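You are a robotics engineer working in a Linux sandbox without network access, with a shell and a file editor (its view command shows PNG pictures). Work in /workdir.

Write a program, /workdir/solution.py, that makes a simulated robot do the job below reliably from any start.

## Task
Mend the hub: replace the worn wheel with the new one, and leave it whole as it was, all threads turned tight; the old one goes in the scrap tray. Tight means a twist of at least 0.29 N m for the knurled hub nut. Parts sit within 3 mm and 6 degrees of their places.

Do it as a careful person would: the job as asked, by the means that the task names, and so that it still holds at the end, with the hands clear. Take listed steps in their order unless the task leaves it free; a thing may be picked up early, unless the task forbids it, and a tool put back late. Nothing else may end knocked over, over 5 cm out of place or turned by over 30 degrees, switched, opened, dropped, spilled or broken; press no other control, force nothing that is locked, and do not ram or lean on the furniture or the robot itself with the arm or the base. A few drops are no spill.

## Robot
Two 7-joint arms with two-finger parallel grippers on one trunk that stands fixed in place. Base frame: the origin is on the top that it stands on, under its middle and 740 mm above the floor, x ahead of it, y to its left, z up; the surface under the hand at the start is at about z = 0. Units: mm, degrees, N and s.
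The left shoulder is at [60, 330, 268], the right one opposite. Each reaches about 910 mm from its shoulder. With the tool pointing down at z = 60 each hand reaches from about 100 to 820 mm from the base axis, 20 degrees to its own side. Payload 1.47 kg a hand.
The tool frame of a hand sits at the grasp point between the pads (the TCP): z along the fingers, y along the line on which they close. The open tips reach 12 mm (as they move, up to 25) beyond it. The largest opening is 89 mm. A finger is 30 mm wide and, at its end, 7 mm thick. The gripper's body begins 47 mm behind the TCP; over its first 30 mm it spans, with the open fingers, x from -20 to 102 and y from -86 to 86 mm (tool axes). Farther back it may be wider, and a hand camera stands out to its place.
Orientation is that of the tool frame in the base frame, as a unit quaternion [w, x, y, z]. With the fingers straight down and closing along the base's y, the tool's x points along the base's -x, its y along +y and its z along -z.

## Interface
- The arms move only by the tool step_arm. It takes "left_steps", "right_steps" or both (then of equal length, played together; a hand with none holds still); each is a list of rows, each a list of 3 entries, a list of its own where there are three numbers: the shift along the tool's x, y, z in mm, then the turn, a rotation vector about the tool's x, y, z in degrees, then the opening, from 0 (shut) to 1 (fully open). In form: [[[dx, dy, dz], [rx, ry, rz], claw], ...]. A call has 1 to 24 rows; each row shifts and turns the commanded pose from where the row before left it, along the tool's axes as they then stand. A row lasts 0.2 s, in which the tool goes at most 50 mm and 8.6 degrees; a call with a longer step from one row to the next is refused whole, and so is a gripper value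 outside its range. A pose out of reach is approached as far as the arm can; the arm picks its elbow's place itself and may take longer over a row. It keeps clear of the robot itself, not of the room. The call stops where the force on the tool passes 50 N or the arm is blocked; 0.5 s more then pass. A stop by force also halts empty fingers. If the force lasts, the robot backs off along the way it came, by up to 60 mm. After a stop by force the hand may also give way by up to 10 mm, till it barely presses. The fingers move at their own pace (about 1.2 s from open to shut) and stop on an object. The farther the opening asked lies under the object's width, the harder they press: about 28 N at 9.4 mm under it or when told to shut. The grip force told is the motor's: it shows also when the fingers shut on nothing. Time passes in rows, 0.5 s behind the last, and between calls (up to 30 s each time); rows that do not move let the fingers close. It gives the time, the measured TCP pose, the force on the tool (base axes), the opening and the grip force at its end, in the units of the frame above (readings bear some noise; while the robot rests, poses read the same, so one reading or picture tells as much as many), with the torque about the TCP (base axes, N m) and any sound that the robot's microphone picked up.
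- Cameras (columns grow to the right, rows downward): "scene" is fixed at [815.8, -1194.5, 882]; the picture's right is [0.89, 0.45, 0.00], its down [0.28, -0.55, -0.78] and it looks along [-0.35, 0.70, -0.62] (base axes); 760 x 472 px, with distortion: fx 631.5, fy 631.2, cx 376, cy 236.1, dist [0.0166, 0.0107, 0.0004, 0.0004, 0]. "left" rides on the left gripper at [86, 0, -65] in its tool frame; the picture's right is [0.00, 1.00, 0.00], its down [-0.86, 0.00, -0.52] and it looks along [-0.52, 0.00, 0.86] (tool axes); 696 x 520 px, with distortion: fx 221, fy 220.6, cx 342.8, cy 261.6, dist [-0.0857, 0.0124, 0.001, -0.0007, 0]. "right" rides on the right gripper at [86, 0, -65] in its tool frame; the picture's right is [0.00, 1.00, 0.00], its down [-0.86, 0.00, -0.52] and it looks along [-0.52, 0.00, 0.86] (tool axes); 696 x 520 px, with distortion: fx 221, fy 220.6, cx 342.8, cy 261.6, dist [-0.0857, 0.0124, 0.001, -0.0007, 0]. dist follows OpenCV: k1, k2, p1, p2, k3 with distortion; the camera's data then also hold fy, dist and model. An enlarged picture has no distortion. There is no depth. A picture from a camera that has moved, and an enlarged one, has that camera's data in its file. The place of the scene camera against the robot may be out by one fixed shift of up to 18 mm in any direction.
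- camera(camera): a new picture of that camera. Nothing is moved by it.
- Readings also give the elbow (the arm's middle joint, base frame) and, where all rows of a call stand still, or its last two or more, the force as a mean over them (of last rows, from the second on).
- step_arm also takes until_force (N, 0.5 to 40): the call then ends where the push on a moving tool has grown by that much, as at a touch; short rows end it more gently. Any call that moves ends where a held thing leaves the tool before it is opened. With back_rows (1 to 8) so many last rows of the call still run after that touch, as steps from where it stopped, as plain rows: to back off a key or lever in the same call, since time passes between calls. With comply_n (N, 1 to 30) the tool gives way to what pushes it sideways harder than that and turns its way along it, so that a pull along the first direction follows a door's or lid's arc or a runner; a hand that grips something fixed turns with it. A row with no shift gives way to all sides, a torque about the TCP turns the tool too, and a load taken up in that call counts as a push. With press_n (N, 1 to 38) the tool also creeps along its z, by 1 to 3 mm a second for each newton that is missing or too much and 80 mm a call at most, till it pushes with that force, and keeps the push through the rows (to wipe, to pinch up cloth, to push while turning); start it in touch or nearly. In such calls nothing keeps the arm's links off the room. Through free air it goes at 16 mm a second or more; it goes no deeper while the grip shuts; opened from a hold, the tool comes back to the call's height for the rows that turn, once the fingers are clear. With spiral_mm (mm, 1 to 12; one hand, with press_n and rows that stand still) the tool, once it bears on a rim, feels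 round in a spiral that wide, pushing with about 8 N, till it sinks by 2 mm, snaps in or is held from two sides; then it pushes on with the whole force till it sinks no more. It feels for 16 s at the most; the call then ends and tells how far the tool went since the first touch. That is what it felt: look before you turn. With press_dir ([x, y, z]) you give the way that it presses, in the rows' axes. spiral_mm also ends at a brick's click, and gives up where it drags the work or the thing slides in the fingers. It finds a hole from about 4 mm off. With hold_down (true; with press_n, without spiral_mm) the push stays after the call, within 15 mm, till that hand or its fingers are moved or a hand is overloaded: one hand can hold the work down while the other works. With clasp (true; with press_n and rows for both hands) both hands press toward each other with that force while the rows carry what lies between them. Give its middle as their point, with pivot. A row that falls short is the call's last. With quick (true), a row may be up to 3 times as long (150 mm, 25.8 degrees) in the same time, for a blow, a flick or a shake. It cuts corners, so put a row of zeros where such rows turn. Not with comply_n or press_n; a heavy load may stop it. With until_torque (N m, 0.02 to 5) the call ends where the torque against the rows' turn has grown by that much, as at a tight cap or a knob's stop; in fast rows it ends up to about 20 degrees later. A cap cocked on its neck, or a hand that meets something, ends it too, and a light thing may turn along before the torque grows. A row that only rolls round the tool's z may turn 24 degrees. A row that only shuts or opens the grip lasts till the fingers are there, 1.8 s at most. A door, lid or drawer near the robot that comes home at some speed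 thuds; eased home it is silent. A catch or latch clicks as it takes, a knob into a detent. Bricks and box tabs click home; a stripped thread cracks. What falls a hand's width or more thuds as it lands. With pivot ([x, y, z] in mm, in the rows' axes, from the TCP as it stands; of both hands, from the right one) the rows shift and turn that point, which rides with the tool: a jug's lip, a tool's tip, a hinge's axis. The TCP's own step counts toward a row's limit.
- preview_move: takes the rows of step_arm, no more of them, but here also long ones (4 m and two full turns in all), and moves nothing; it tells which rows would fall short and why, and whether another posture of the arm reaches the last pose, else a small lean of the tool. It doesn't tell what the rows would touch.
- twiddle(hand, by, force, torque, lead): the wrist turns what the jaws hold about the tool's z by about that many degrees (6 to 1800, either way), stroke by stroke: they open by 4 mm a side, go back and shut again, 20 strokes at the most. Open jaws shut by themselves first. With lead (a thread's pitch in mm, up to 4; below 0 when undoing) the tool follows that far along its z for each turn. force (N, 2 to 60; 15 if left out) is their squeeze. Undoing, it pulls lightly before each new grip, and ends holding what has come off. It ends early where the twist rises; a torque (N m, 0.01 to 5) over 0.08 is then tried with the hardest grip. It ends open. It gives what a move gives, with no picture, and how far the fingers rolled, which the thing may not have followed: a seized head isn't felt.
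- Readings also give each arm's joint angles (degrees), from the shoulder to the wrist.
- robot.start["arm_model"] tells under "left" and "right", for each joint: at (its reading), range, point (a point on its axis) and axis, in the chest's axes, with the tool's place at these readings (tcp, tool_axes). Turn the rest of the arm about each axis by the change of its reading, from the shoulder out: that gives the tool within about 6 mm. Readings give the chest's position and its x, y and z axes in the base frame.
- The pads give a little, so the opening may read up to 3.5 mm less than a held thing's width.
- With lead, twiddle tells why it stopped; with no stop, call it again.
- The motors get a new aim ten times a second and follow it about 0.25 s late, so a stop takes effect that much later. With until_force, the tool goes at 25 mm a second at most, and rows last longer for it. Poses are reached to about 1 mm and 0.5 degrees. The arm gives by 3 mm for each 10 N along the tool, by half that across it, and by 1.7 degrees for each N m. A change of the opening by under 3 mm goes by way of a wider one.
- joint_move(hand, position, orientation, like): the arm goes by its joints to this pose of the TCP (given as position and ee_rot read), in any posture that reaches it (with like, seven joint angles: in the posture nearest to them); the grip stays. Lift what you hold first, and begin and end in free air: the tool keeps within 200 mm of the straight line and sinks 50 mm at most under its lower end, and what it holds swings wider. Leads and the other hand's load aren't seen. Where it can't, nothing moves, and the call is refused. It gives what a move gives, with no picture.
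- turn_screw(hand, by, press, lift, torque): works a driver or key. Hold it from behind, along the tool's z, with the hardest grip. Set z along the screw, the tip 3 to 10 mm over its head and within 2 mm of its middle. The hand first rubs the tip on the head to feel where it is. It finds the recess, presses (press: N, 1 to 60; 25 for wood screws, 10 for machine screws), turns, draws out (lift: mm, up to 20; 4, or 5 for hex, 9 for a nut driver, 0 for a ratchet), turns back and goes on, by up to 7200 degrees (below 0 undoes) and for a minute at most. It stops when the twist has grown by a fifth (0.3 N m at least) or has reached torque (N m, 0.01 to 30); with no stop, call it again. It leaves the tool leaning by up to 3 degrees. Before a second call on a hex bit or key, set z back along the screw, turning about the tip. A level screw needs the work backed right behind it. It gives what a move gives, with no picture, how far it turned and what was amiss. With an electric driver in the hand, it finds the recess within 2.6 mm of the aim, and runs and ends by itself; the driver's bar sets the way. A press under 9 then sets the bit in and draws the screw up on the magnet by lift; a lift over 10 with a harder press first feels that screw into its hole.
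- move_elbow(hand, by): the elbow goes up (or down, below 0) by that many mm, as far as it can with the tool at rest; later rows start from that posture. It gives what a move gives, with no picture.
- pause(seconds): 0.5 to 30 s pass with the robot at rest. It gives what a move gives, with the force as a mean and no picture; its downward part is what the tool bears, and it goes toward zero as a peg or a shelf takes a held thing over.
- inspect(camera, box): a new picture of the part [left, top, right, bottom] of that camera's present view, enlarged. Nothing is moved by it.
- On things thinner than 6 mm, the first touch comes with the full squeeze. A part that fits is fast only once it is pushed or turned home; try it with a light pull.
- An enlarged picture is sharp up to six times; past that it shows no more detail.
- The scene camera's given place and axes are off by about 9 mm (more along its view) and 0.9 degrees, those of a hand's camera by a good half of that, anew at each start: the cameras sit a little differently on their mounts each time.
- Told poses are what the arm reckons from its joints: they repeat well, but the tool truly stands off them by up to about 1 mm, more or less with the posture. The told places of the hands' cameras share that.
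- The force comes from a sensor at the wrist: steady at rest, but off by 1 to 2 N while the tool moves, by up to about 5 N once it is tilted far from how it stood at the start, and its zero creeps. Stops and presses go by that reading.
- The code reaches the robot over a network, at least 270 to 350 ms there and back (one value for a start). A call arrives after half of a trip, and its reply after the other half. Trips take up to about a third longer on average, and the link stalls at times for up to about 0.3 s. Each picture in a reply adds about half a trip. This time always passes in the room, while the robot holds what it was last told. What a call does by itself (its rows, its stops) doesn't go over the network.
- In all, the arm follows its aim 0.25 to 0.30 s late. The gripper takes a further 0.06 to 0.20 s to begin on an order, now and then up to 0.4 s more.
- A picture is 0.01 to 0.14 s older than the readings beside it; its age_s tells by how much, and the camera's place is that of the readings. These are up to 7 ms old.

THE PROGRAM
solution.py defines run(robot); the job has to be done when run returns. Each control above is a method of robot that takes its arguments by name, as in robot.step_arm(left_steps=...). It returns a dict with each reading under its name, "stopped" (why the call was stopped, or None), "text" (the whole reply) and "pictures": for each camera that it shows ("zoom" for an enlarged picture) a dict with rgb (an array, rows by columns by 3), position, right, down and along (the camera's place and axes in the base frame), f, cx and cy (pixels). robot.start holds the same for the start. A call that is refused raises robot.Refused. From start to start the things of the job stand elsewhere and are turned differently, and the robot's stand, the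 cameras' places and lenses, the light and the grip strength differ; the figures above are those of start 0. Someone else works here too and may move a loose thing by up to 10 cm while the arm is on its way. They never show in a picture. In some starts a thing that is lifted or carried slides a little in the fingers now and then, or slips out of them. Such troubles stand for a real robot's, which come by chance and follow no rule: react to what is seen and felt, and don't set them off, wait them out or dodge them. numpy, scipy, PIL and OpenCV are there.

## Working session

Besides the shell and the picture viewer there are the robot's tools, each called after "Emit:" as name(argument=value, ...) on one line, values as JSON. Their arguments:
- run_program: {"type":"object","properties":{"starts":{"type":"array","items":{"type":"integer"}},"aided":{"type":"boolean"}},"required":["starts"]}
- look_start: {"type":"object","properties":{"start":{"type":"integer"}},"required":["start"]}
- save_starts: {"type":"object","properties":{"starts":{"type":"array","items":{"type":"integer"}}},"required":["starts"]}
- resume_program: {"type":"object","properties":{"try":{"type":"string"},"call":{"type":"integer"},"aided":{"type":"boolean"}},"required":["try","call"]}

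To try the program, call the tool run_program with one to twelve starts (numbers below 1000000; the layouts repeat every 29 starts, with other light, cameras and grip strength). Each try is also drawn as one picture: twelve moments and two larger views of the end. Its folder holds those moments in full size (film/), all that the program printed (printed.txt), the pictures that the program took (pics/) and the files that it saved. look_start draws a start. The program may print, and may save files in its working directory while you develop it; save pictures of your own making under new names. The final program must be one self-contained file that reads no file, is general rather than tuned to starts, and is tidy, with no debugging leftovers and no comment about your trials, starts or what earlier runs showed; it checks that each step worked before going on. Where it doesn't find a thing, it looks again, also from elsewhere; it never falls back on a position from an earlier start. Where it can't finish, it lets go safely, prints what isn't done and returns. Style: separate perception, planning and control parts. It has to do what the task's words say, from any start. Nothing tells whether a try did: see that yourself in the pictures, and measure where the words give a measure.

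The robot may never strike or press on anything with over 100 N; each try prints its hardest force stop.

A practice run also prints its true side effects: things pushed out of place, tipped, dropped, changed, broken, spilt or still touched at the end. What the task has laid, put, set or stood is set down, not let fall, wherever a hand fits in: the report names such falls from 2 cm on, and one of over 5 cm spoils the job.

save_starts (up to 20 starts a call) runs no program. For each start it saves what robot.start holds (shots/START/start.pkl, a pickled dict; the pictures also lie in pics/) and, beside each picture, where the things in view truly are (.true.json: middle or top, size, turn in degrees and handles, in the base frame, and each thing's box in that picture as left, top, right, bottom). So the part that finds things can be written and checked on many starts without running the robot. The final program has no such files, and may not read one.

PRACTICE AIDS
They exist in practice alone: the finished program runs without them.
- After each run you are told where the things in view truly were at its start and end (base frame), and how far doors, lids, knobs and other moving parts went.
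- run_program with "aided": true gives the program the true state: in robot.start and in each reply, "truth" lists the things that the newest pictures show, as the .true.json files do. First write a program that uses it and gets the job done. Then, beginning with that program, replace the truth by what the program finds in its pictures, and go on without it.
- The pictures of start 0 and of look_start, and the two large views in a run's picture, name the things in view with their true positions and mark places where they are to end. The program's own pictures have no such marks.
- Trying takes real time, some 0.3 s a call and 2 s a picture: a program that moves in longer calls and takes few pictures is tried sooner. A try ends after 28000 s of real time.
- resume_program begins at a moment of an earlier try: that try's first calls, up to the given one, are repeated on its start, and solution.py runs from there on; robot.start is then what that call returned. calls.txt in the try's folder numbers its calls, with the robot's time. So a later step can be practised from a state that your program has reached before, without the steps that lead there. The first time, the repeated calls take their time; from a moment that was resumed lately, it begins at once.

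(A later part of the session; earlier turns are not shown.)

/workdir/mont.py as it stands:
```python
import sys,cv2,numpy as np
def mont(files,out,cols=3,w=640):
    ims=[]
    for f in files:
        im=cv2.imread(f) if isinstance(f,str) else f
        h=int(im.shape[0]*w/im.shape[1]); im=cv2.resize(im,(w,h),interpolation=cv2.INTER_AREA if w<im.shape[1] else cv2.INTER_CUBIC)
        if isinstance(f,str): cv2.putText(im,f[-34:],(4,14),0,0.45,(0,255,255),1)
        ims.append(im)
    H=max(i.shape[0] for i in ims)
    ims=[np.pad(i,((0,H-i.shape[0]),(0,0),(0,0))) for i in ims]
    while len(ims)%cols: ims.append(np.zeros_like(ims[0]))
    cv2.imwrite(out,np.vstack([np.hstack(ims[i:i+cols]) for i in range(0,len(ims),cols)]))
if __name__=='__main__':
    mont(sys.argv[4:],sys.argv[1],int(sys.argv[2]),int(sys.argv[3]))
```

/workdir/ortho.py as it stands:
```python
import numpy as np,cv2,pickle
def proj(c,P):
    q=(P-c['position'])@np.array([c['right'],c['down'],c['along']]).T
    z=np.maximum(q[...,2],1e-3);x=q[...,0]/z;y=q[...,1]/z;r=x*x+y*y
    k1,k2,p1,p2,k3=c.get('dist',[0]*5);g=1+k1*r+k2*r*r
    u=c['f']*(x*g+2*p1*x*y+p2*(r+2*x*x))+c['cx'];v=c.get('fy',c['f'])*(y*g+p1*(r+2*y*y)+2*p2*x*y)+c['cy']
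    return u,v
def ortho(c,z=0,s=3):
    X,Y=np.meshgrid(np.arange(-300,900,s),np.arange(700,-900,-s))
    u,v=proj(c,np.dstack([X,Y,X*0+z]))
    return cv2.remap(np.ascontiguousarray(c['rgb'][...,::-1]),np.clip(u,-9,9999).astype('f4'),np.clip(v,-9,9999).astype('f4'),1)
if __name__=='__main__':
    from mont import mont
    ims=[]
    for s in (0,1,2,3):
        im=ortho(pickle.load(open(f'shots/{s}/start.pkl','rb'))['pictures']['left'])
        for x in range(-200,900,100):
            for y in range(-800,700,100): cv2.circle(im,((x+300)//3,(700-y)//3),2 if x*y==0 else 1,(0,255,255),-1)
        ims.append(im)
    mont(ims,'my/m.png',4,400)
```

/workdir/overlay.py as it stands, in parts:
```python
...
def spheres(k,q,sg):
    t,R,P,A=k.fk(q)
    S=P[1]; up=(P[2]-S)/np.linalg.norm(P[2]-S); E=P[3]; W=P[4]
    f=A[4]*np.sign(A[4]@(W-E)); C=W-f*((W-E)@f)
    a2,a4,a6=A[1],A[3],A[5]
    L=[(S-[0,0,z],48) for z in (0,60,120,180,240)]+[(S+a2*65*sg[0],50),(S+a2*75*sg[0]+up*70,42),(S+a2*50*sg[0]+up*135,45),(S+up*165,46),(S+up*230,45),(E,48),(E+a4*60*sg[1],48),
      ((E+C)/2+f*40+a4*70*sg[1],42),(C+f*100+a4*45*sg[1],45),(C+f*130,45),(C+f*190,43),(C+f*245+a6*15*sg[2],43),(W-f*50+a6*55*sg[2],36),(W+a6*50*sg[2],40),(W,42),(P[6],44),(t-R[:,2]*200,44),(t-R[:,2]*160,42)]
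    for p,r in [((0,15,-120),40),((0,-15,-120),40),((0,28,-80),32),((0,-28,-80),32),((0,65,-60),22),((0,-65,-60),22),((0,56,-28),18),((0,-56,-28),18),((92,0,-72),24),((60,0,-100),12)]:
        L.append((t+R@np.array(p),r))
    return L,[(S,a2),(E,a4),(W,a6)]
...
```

View /workdir/my/m.png

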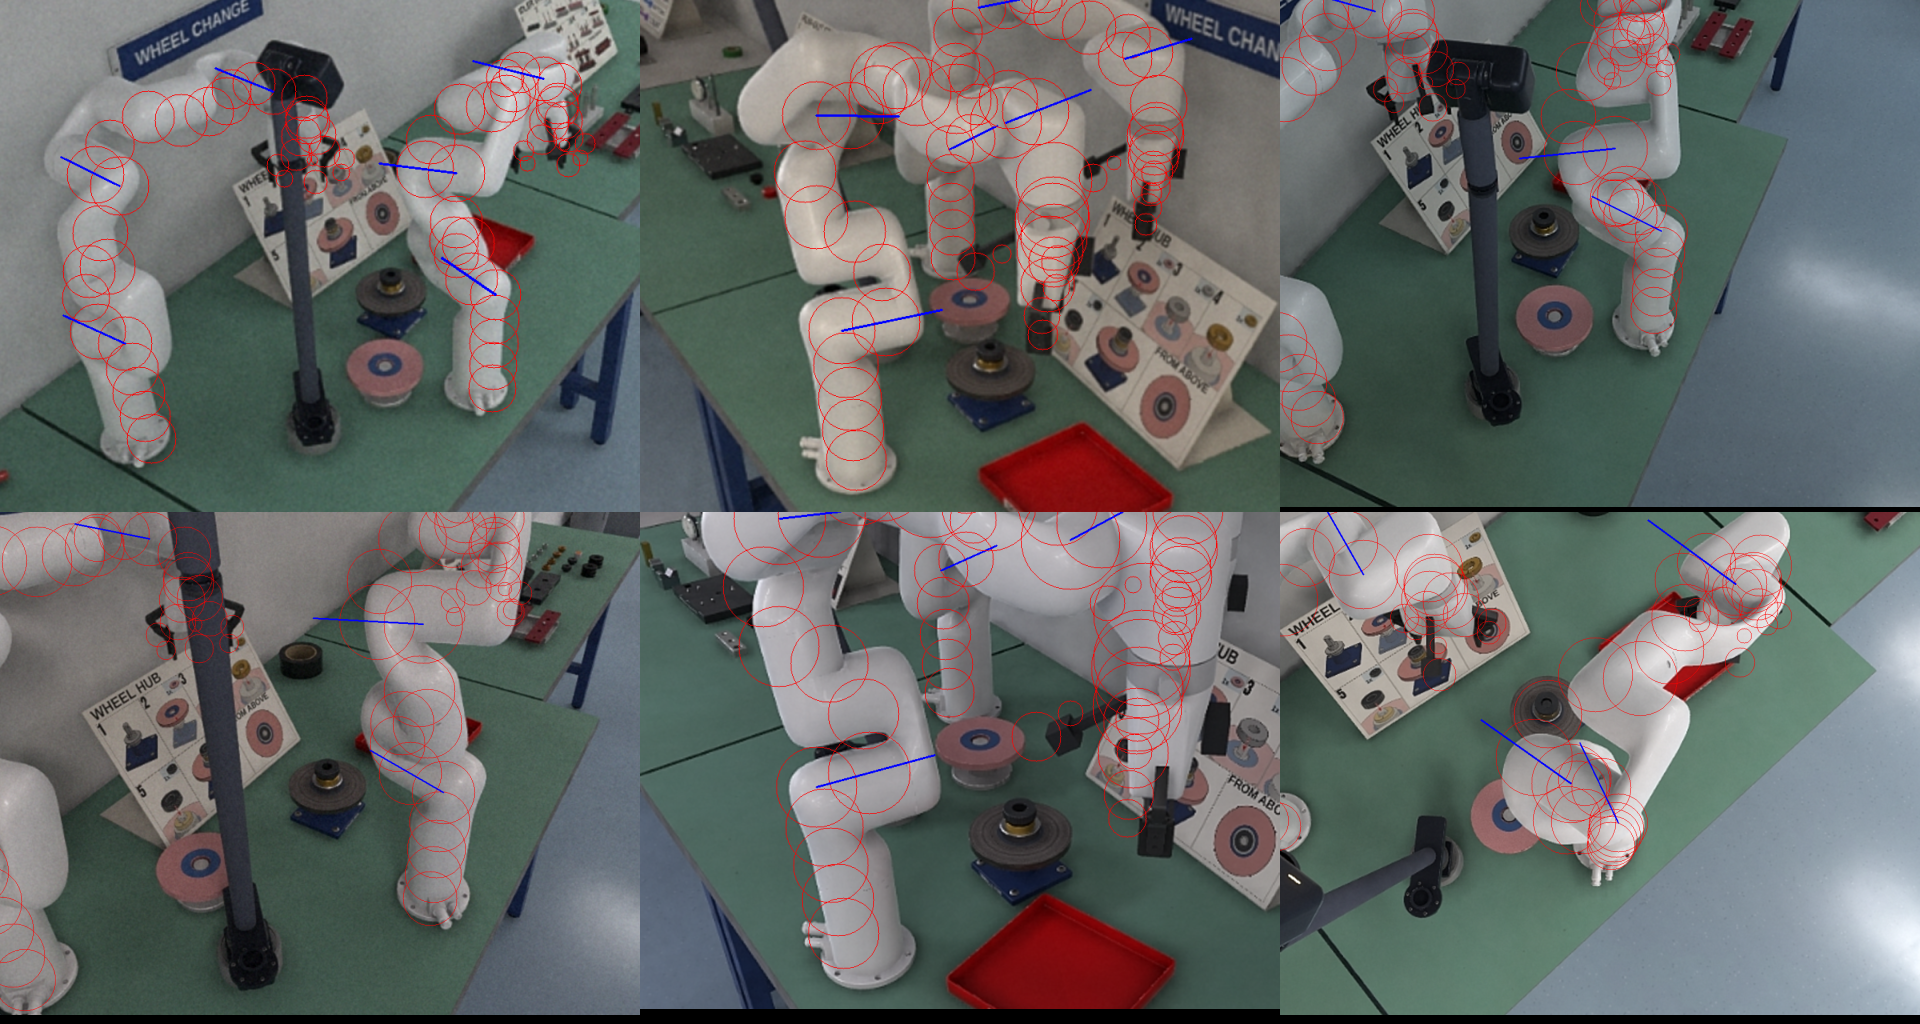

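```bash
cd /workdir; python3 - <<'E'
s=open('overlay.py').read()
a=s.index("    L=[(S-"); b=s.index("    for p,r in [((0,15")
s=s[:a]+"""    a2=a2*sg;a4=-a4*sg;a6=a6*sg
    L=[(S-[0,0,z],48) for z in (0,60,120,180,240)]+[(S+a2*90,52),(S+a2*90+up*60,50),(S+a2*85+up*120,52),(S+a2*20+up*130,52),(S+up*200,46),(S+up*260,48),(E,48),(E+a4*85,48),
      ((E+C)/2+f*40+a4*100,42),(C+f*90+a4*85,45),(C+f*100+a4*10,48),(C+f*165,43),(C+f*230,43),(C+f*245+a6*65,42),(W-f*50+a6*75,38),(W+a6*65,42),(W,42),(P[6],44),(t-R[:,2]*200,44),(t-R[:,2]*160,42)]
"""+s[b:]
s=s.replace("(1,1,1)","1 if h=='right' else -1")
open('overlay.py','w').write(s)
E
python3 overlay.py
```

```text
(no output)
```

View /workdir/my/m.png

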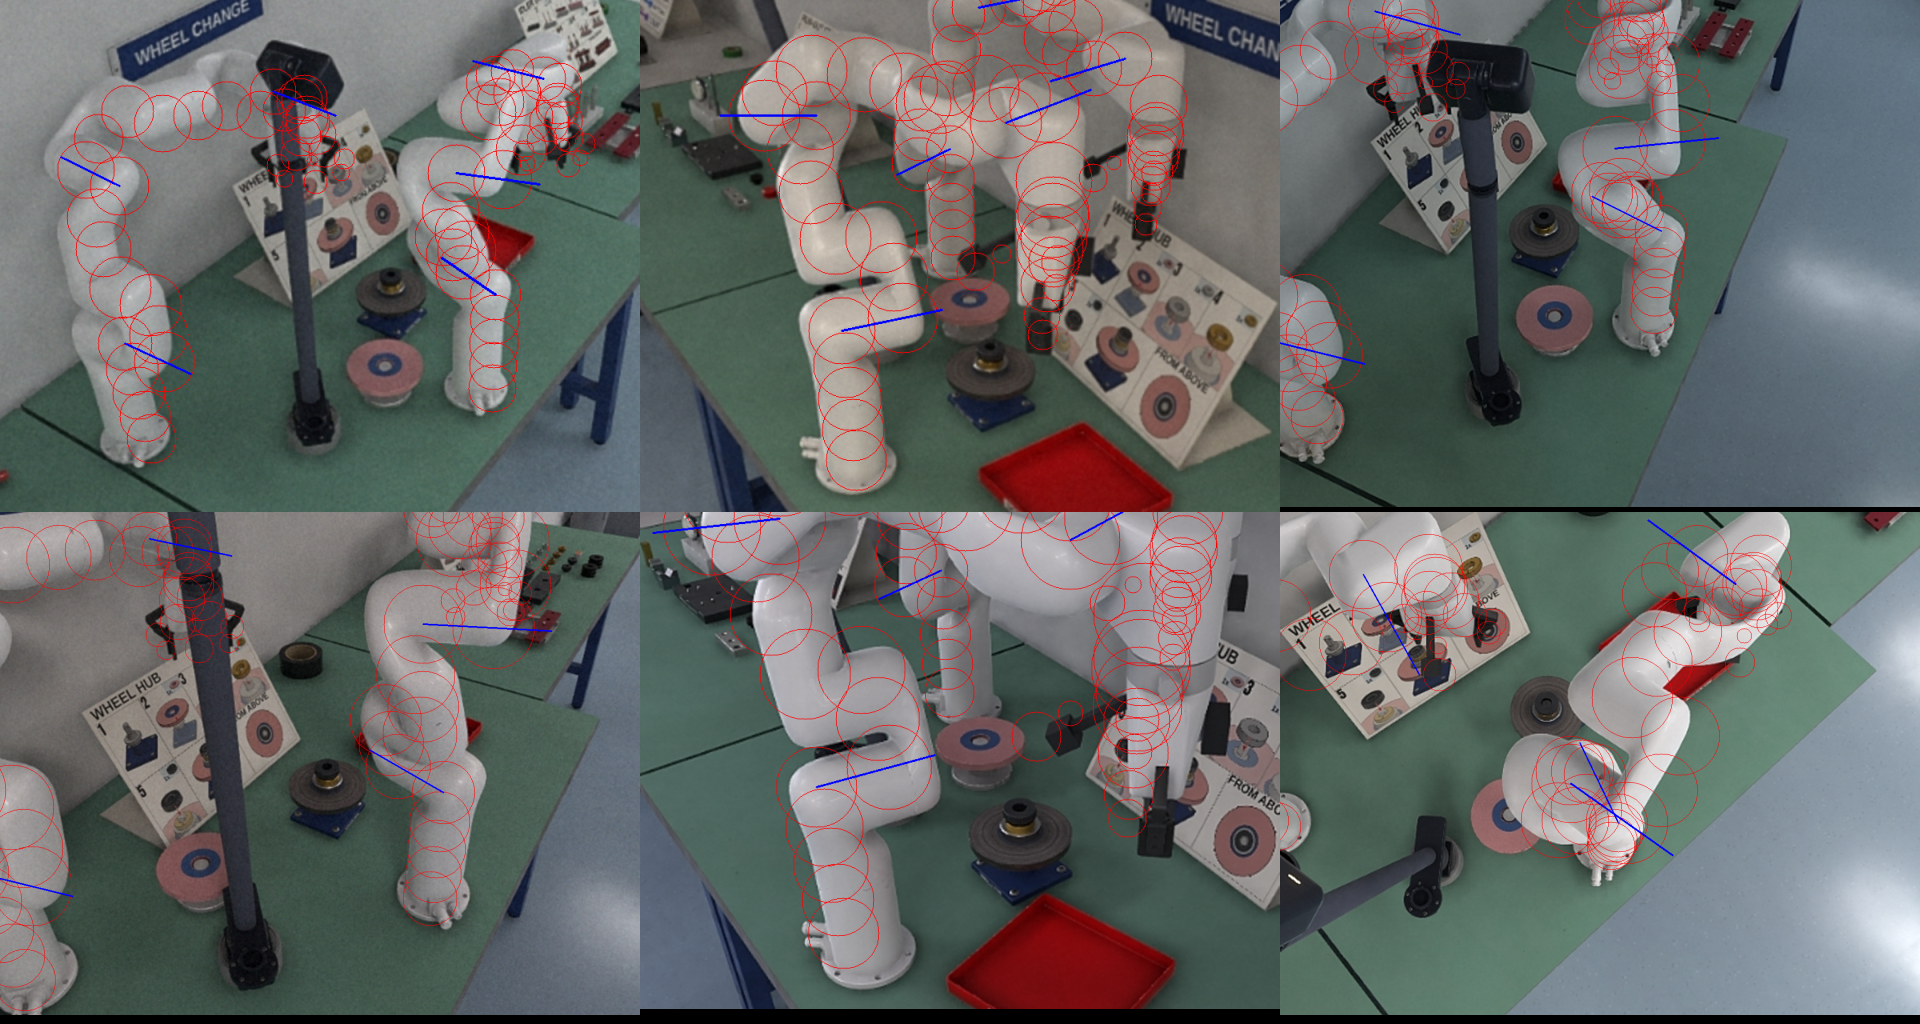

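```bash
cd /workdir && ls && ls src runs && cat src/a_base.py && cat kin.py && cat dev0.py
```

```text
dev0.py
kin.py
last.sh
mont.py
my
ortho.py
overlay.py
pics
runs
shots
solution.py
src
start0
tab.py
runs:
003_start0
004_start0
005_start0
006_start0
007_start6
008_start0
009_start0
010_start0

src:
a_base.py
"""Change the wheel on the hub.

One hand undoes the nut and parks it, the keyed collar and the flange on the
bench. A wheel is wider than a gripper opens, so both hands clasp it by the
rim. The worn wheel is set on the bench and taken on to the scrap tray by one
hand, with a finger in its bore. The new wheel is fitted, the small parts go
back in their order and the nut is turned tight against the wrist's sensor.

Sections: geometry, perception, planning, control, the job.
Units: mm, degrees, N and N m; everything is in the base frame unless noted.
"""
from dataclasses import dataclass

import cv2
import numpy as np
from scipy import ndimage
from scipy.optimize import least_squares, minimize
from scipy.spatial.transform import Rotation


# =============================================================================
# Geometry
# =============================================================================

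@dataclass(frozen=True)
class Part:
    """A ring-shaped part; seat is the height of its underside on the hub."""
    name: str
    radius: float
    bore: float
    height: float
    seat: float


NEW_WHEEL = Part("new wheel", 75.0, 16.0, 13.0, 66.0)
WORN_WHEEL = Part("worn wheel", 75.0, 16.0, 13.0, 66.0)
FLANGE = Part("outer flange", 29.0, 10.5, 14.0, 79.0)
COLLAR = Part("keyed collar", 22.0, 10.5, 10.0, 93.0)
NUT = Part("hub nut", 24.0, 10.0, 19.0, 103.0)

LABEL_RADIUS = 34.0         # the blue label round a wheel's bore
SPINDLE_TOP = 113.0
REST_SEAT = 56.0            # underside of the new wheel on its rest
TRAY_SIZE = (220.0, 210.0)
TRAY_RIM, TRAY_FLOOR = 26.0, 4.0
PITCH = 1.5
FULL_OPENING = 88.8
UP = np.array([0.0, 0.0, 1.0])


class Trouble(Exception):
    """A step that did not work."""


def vec(*values):
    return np.array(values, float)


def at_height(point, z):
    return vec(point[0], point[1], z)


def direction(angle):
    """Level unit vector(s) at this bearing."""
    angle = np.radians(angle)
    return np.stack([np.cos(angle), np.sin(angle), np.zeros_like(angle)], -1)


def bearing(vector):
    return float(np.degrees(np.arctan2(vector[1], vector[0])))


def wrapped(angle):
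    return (angle + 180.0) % 360.0 - 180.0


def level_distance(a, b):
    return float(np.hypot(a[0] - b[0], a[1] - b[1]))


def turn(rotation_vector):
    return Rotation.from_rotvec(rotation_vector, degrees=True).as_matrix()


def tool_axes(heading, lean=0.0):
    """Fingers down, the camera's side toward heading; a lean raises that side."""
    return turn(UP * heading) @ turn(vec(0, -lean, 0)) @ np.diag([1.0, -1.0, -1.0])


def tip_reach(opening):
    """How far the fingertips stand beyond the TCP; they swing on 55 mm links."""
    return float(np.sqrt(55.0 ** 2 - (opening / 2 - 8.9) ** 2) - 30.0)

import numpy as np, pickle
from scipy.spatial.transform import Rotation as Rot
DOWN=np.diag([-1.,1,-1])
def rz(a): return Rot.from_euler('z',a,degrees=True).as_matrix()
def rod(a,t):
    K=np.array([[0,-a[2],a[1]],[a[2],0,-a[0]],[-a[1],a[0],0]]); return np.eye(3)+np.sin(t)*K+(1-np.cos(t))*K@K
class Kin:
    def __init__(s,st,h):
        m=st['arm_model'][h]; c=np.array(st['chest position'])
        s.at=np.radians(m['at']); s.P=np.array(m['point'])+c; s.A=np.array(m['axis']); s.A/=np.linalg.norm(s.A,axis=1)[:,None]
        s.tcp=np.array(m['tcp'])+c; s.T=np.array(m['tool_axes']).T; s.rng=np.radians(m['range'])
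    def fk(s,q):
        R=np.eye(3);t=np.zeros(3);P=[];A=[]
        for i in range(7):
            P.append(R@s.P[i]+t);A.append(R@s.A[i])
            Ri=rod(s.A[i],q[i]-s.at[i]); t=t+R@(s.P[i]-Ri@s.P[i]); R=R@Ri
        return R@s.tcp+t,R@s.T,np.array(P),np.array(A)
    def ik(s,q,p,M,W=None):
        for it in range(20):
            t,R,P,A=s.fk(q)
            e=np.r_[(p-t)/1000,Rot.from_matrix(M@R.T).as_rotvec()]
            if np.abs(e).max()<1e-4:break
            J=np.vstack([np.cross(A,t-P).T/1000,A.T])
            q=q+J.T@np.linalg.solve(J@J.T+1e-5*np.eye(6),e)
        return q
if __name__=='__main__':
    st=pickle.load(open('shots/0/start.pkl','rb'))
    def path(k,q,pts):
        p0,M0,_,_=k.fk(q); y0=0
        for p,y in pts:
            p=np.array(p,float)
            for u in np.linspace(0,1,30)[1:]: q=k.ik(q,p0+(p-p0)*u,rz(y0+(y-y0)*u)@DOWN)
            p0,y0=p,y; print(p,y,np.degrees(q).round(1))
    k=Kin(st,'left'); path(k,k.at,[([308,-202,370],-45),([308,-202,180],-45),([308,-202,129],-45),([308,-202,129],273),([308,-202,129],-45)])
    path(k,k.at,[([170,-47,200],0),([250,150,375],0)])
    k=Kin(st,'right'); path(k,k.at,[([308,-202,200],0)])
import numpy as np, cv2, pickle
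from scipy.spatial.transform import Rotation as Rot
DOWN=np.diag([-1.,1,-1])
def rz(a): return Rot.from_euler('z',a,degrees=True).as_matrix()
def ry(a): return Rot.from_euler('y',a,degrees=True).as_matrix()
def rx(a): return Rot.from_euler('x',a,degrees=True).as_matrix()
def V(*a): return np.array(a,float)
class B:
    def __init__(s,robot):
        s.robot=robot; s.r=robot.start; s.cmd={h:s.pose(h) for h in('left','right')}; s.claw={h:1 for h in s.cmd}; s.n=0
    def pose(s,h):
        r=s.r;q=r[h+'_ee_rot']; return np.array(r[h+'_position']),Rot.from_quat(list(q[1:])+[q[0]]).as_matrix()
    def show(s,h,tag=''):
        r=s.r
        extra=[l for l in r['text'].split('\n') if not l.startswith(('left_','right_','chest','time','stopped')) and 'joints allow' not in l]
        print(tag,r['time'],h,r[h+'_position'],r[h+'_ee_rot'],'F',r[h+'_ft_force'],'T',r[h+'_wrist_torque'],'w',r[h+'_gripper_width'],r[h+'_grip_force'],r[h+'_joint angles'],(r['stopped'] or '')[:70],extra)
        assert 'out of reach' not in r['text']
    def rows(s,h,p,M,claw,step=40,n=None):
        p0,M0=s.cmd[h]; rv=Rot.from_matrix(M0.T@M).as_rotvec(degrees=True)
        if n is None: n=int(max(np.linalg.norm(p-p0)/step,np.linalg.norm(rv)/8))+1
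        rows=[];Mi=M0
        for i in range(n):
            rows.append([(Mi.T@(p-p0)/n).tolist(),(rv/n).tolist(),claw]); Mi=Mi@Rot.from_rotvec(rv/n,degrees=True).as_matrix()
        return rows
    def go(s,h,p=None,M=None,claw=None,step=40,hold=0,**kw):
        if p is None: p=s.cmd[h][0]
        if M is None: M=s.cmd[h][1]
        if claw is None: claw=s.claw[h]
        p=np.array(p,float)
        rows=s.rows(h,p,M,claw,step)+[[[0,0,0],[0,0,0],claw]]*hold; s.claw[h]=claw
        for i in range(0,len(rows),24):
            s.r=s.robot.step_arm(**{h+'_steps':rows[i:i+24]},**kw)
            if s.r['stopped']: break
        s.cmd[h]=s.pose(h) if s.r['stopped'] or 'press_n' in kw else (p,M)
        s.show(h,'go %s'%p.round(1))
    def call(s,name,h,**kw):
        s.r=getattr(s.robot,name)(hand=h,**kw); s.cmd[h]=s.pose(h); s.show(h,name)
    def cam(s,h):
        if h=='scene':
            c=s.scene; return c['position'],np.array([c['right'],c['down'],c['along']]),c
        p,M=s.pose(h)
        return p+M@V(86,0,-64.2),np.array([M@V(0,1,0),M@V(-.856,0,-.517),M@V(-.517,0,.856)]),dict(f=221,fy=220.6,cx=342.8,cy=261.6,dist=V(-0.0857, 0.0124, 0.001, -0.0007, 0))
    def zoom(s,h,P,rad,name=None):
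        if h=='scene' and not hasattr(s,'scene'): s.scene=s.robot.camera(camera='scene')['pictures']['scene']
        c,A,k=s.cam(h); q=A@(np.array(P)-c)
        uv=cv2.projectPoints(q[None],V(0,0,0),V(0,0,0),np.array([[k['f'],0,k['cx']],[0,k['fy'],k['cy']],[0,0,1]]),k['dist'])[0].ravel()
        r=rad*k['f']/q[2]
        W,H=(760,472) if h=='scene' else (696,520)
        z=s.robot.inspect(camera=h,box=[max(0,int(uv[0]-r)),max(0,int(uv[1]-r)),min(W,int(uv[0]+r)),min(H,int(uv[1]+r))])
        return z['pictures']['zoom']
    def truth(s,*names):
        t=s.robot.camera(camera='scene')['truth']
        print('  TRUTH',[(x['name'],x['centre'],x['yaw'],x['tilt']) for x in t if any(n in x['name'] for n in names)])
    def raw(s,h,rows,tag='raw',**kw):
        s.r=s.robot.step_arm(**{h+'_steps':rows},**kw); s.claw[h]=rows[-1][2]
        if s.r['stopped'] or 'press_n' in kw or 'comply_n' in kw: s.cmd[h]=s.pose(h)
        else:
            p,M=s.cmd[h]
            for d,rv,c in rows:
                p=p+M@V(*d); M=M@Rot.from_rotvec(rv,degrees=True).as_matrix()
            s.cmd[h]=(p,M)
        s.show(h,tag)
    def grip(s,h,c): s.raw(h,[[[0,0,0],[0,0,0],c]],'grip')
    def both(s,pl,Ml,pr,Mr,step=20,hold=0,**kw):
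        n=max(len(s.rows('left',pl,Ml,1,step)),len(s.rows('right',pr,Mr,1,step)))
        a=s.rows('left',pl,Ml,s.claw['left'],n=n)+[[[0,0,0],[0,0,0],s.claw['left']]]*hold; c=s.rows('right',pr,Mr,s.claw['right'],n=n)+[[[0,0,0],[0,0,0],s.claw['right']]]*hold
        for i in range(0,len(a),24):
            s.r=s.robot.step_arm(left_steps=a[i:i+24],right_steps=c[i:i+24],**kw)
            if s.r['stopped']: break
        s.cmd={'left':(pl,Ml),'right':(pr,Mr)}
        if s.r['stopped'] or 'press_n' in kw: s.cmd={h:s.pose(h) for h in s.cmd}
        s.show('left','both %s'%pl.round(1)); s.show('right','     %s'%pr.round(1))
    def hd(s,h):
        M=s.cmd[h][1]; return np.degrees(np.arctan2(M[0,1],-M[1,1]))
    def jm(s,h,p,M,like):
        q=Rot.from_matrix(M).as_quat()
        s.r=s.robot.joint_move(hand=h,position=list(map(float,p)),orientation=[q[3],q[0],q[1],q[2]],like=like); s.cmd[h]=(np.array(p,float),M); s.show(h,'jm')
def O_(heading,lean=0): return rz(heading)@ry(lean)@np.diag([1.,-1,-1])
def U(a): return V(np.cos(np.radians(a)),np.sin(np.radians(a)),0)
```

```bash
cd /workdir && cat overlay.py && cat ortho.py && cat mont.py && cat last.sh && cat tab.py
```

```text
from kin import *
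from ortho import proj
from mont import mont
import cv2
def spheres(k,q,sg):
    t,R,P,A=k.fk(q)
    S=P[1]; up=(P[2]-S)/np.linalg.norm(P[2]-S); E=P[3]; W=P[4]
    f=A[4]*np.sign(A[4]@(W-E)); C=W-f*((W-E)@f)
    a2,a4,a6=A[1],A[3],A[5]
    a2=a2*sg;a4=-a4*sg;a6=a6*sg
    L=[(S-[0,0,z],48) for z in (0,60,120,180,240)]+[(S+a2*90,52),(S+a2*90+up*60,50),(S+a2*85+up*120,52),(S+a2*20+up*130,52),(S+up*200,46),(S+up*260,48),(E,48),(E+a4*85,48),
      ((E+C)/2+f*40+a4*100,42),(C+f*90+a4*85,45),(C+f*100+a4*10,48),(C+f*165,43),(C+f*230,43),(C+f*245+a6*65,42),(W-f*50+a6*75,38),(W+a6*65,42),(W,42),(P[6],44),(t-R[:,2]*200,44),(t-R[:,2]*160,42)]
    for p,r in [((0,15,-120),40),((0,-15,-120),40),((0,28,-80),32),((0,-28,-80),32),((0,65,-60),22),((0,-65,-60),22),((0,56,-28),18),((0,-56,-28),18),((92,0,-72),24),((60,0,-100),12)]:
        L.append((t+R@np.array(p),r))
    return L,[(S,a2),(E,a4),(W,a6)]
if __name__=='__main__':
  ims=[]
  for s,box in [(6,(90,60,490,380)),(7,(150,0,550,320)),(35,(120,60,640,472)),(13,(60,0,660,472)),(24,(100,0,550,350)),(33,(100,0,700,472))]:
    st=pickle.load(open(f'shots/{s}/start.pkl','rb')); c=st['pictures']['scene']; im=cv2.resize(c['rgb'][...,::-1],None,fx=2,fy=2,interpolation=cv2.INTER_CUBIC)
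    for h in ('left','right'):
        k=Kin(st,h); L,ax=spheres(k,k.at,1 if h=='right' else -1)
        for p,r in L:
            u,v=proj(c,p); d=(p-c['position'])@c['along']; cv2.circle(im,(int(2*u),int(2*v)),int(2*r*c['f']/d),(0,0,255),1)
        for p,a in ax:
            u,v=proj(c,p);u2,v2=proj(c,p+a*150); cv2.line(im,(int(2*u),int(2*v)),(int(2*u2),int(2*v2)),(255,0,0),2)
    ims.append(im[2*box[1]:2*box[3],2*box[0]:2*box[2]])
  mont(ims,'my/m.png',3,640)
import numpy as np,cv2,pickle
def proj(c,P):
    q=(P-c['position'])@np.array([c['right'],c['down'],c['along']]).T
    z=np.maximum(q[...,2],1e-3);x=q[...,0]/z;y=q[...,1]/z;r=x*x+y*y
    k1,k2,p1,p2,k3=c.get('dist',[0]*5);g=1+k1*r+k2*r*r
    u=c['f']*(x*g+2*p1*x*y+p2*(r+2*x*x))+c['cx'];v=c.get('fy',c['f'])*(y*g+p1*(r+2*y*y)+2*p2*x*y)+c['cy']
    return u,v
def ortho(c,z=0,s=3):
    X,Y=np.meshgrid(np.arange(-300,900,s),np.arange(700,-900,-s))
    u,v=proj(c,np.dstack([X,Y,X*0+z]))
    return cv2.remap(np.ascontiguousarray(c['rgb'][...,::-1]),np.clip(u,-9,9999).astype('f4'),np.clip(v,-9,9999).astype('f4'),1)
if __name__=='__main__':
    from mont import mont
    ims=[]
    for s in (0,1,2,3):
        im=ortho(pickle.load(open(f'shots/{s}/start.pkl','rb'))['pictures']['left'])
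        for x in range(-200,900,100):
            for y in range(-800,700,100): cv2.circle(im,((x+300)//3,(700-y)//3),2 if x*y==0 else 1,(0,255,255),-1)
        ims.append(im)
    mont(ims,'my/m.png',4,400)
import sys,cv2,numpy as np
def mont(files,out,cols=3,w=640):
    ims=[]
    for f in files:
        im=cv2.imread(f) if isinstance(f,str) else f
        h=int(im.shape[0]*w/im.shape[1]); im=cv2.resize(im,(w,h),interpolation=cv2.INTER_AREA if w<im.shape[1] else cv2.INTER_CUBIC)
        if isinstance(f,str): cv2.putText(im,f[-34:],(4,14),0,0.45,(0,255,255),1)
        ims.append(im)
    H=max(i.shape[0] for i in ims)
    ims=[np.pad(i,((0,H-i.shape[0]),(0,0),(0,0))) for i in ims]
    while len(ims)%cols: ims.append(np.zeros_like(ims[0]))
    cv2.imwrite(out,np.vstack([np.hstack(ims[i:i+cols]) for i in range(0,len(ims),cols)]))
if __name__=='__main__':
    mont(sys.argv[4:],sys.argv[1],int(sys.argv[2]),int(sys.argv[3]))
#!/bin/bash
date; d=$(ls -d runs/* | tail -1); echo $d; cat $d/printed.txt | sed -E "s/\[-?[01]\.[0-9]+, -?[01]\.[0-9]+, -?[01]\.[0-9]+, -?[01]\.[0-9]+\] //; s/'hardest press[^']*'//; s/'stops so far[^']*'//; s/\[(-?[0-9.]+, ){6}-?[0-9.]+\]//" | cut -c1-${1:-200}
ls $d/pics/*zoom.png >/dev/null 2>&1 && python3 mont.py my/m.png 4 480 $d/pics/*zoom.png
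import json,pickle,numpy as np
for s in range(40):
    th={}
    seen={}
    for c in ['scene','left','right']:
        for t in json.load(open(f'shots/{s}/pics/000_{c}.true.json'))['things']:
            th[t['name']]=t; seen.setdefault(t['name'],'' ); seen[t['name']]+=c[0]
    d=pickle.load(open(f'shots/{s}/start.pkl','rb'))
    print('==',s,d['left_position'],d['right_position'],d['pictures']['scene']['position'],d['pictures']['scene']['f'],d['pictures']['left']['f'],d['chest position'], d['arm_model']['left']['point'][0])
    for n,t in th.items():
        if n=='scrap':continue
        print('   ',n,t.get('centre',t.get('top')),t['size'],t['yaw'],t.get('foot_top_z'),seen[n])
```

```bash
cd /workdir && python3 mont.py my/m.png 2 760 start0/pics/000_scene.png start0/pics/000_left.png start0/pics/000_right.png && cat shots/0/pics/000_scene.true.json | python3 -c "
import json,sys
d=json.load(sys.stdin)
print({k:v for k,v in d.items() if k!='things'})
for t in d['things']: print(t)"
```

```text
{'time_s': 0.0}
{'name': 'new wheel', 'centre': [151.0, -47.0, 63.0], 'size': [150.0, 150.0, 13.0], 'yaw': -10.0, 'tilt': 0, 'foot_top_z': [56.0, 69.0], 'box': [309, 150, 370, 186]}
{'name': 'outer flange', 'centre': [308.0, -202.0, 86.0], 'size': [58.0, 58.0, 14.0], 'yaw': -45.0, 'tilt': 0, 'foot_top_z': [79.0, 93.0], 'box': [354, 202, 382, 219]}
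{'name': 'keyed collar', 'centre': [308.0, -202.0, 98.0], 'size': [44.0, 44.0, 10.0], 'yaw': -45.0, 'tilt': 0, 'foot_top_z': [93.0, 103.0], 'box': [357, 203, 378, 212]}
{'name': 'knurled hub nut', 'centre': [308.0, -202.0, 113.0], 'size': [48.0, 48.0, 19.0], 'yaw': -45.0, 'tilt': 0, 'foot_top_z': [103.0, 122.0], 'box': [357, 189, 379, 207]}
{'name': 'worn wheel', 'centre': [308.0, -202.0, 73.0], 'size': [150.0, 150.0, 13.0], 'yaw': -45.0, 'tilt': 0, 'foot_top_z': [66.0, 79.0], 'box': [333, 193, 403, 238]}
{'name': 'scrap', 'top': [513.0, -462.0, 4.0], 'size': [214.0, 204.0], 'yaw': -24.0}
{'name': 'scrap tray', 'centre': [513.0, -462.0, 13.0], 'size': [220.0, 210.0, 26.0], 'yaw': -24.0, 'tilt': 0, 'foot_top_z': [0.0, 26.0], 'box': [322, 285, 486, 417]}
{'name': 'wheel rest', 'centre': [151.0, -47.0, 33.0], 'size': [104.0, 104.0, 65.0], 'yaw': -10.0, 'tilt': 0, 'foot_top_z': [0.0, 65.0], 'box': [319, 163, 361, 200]}
{'name': 'leaflet', 'centre': [573.0, -105.0, 133.0], 'size': [420.0, 193.0, 265.0], 'yaw': -41.0, 'tilt': 0, 'foot_top_z': [0.0, 265.0], 'box': [415, 96, 607, 327]}
```

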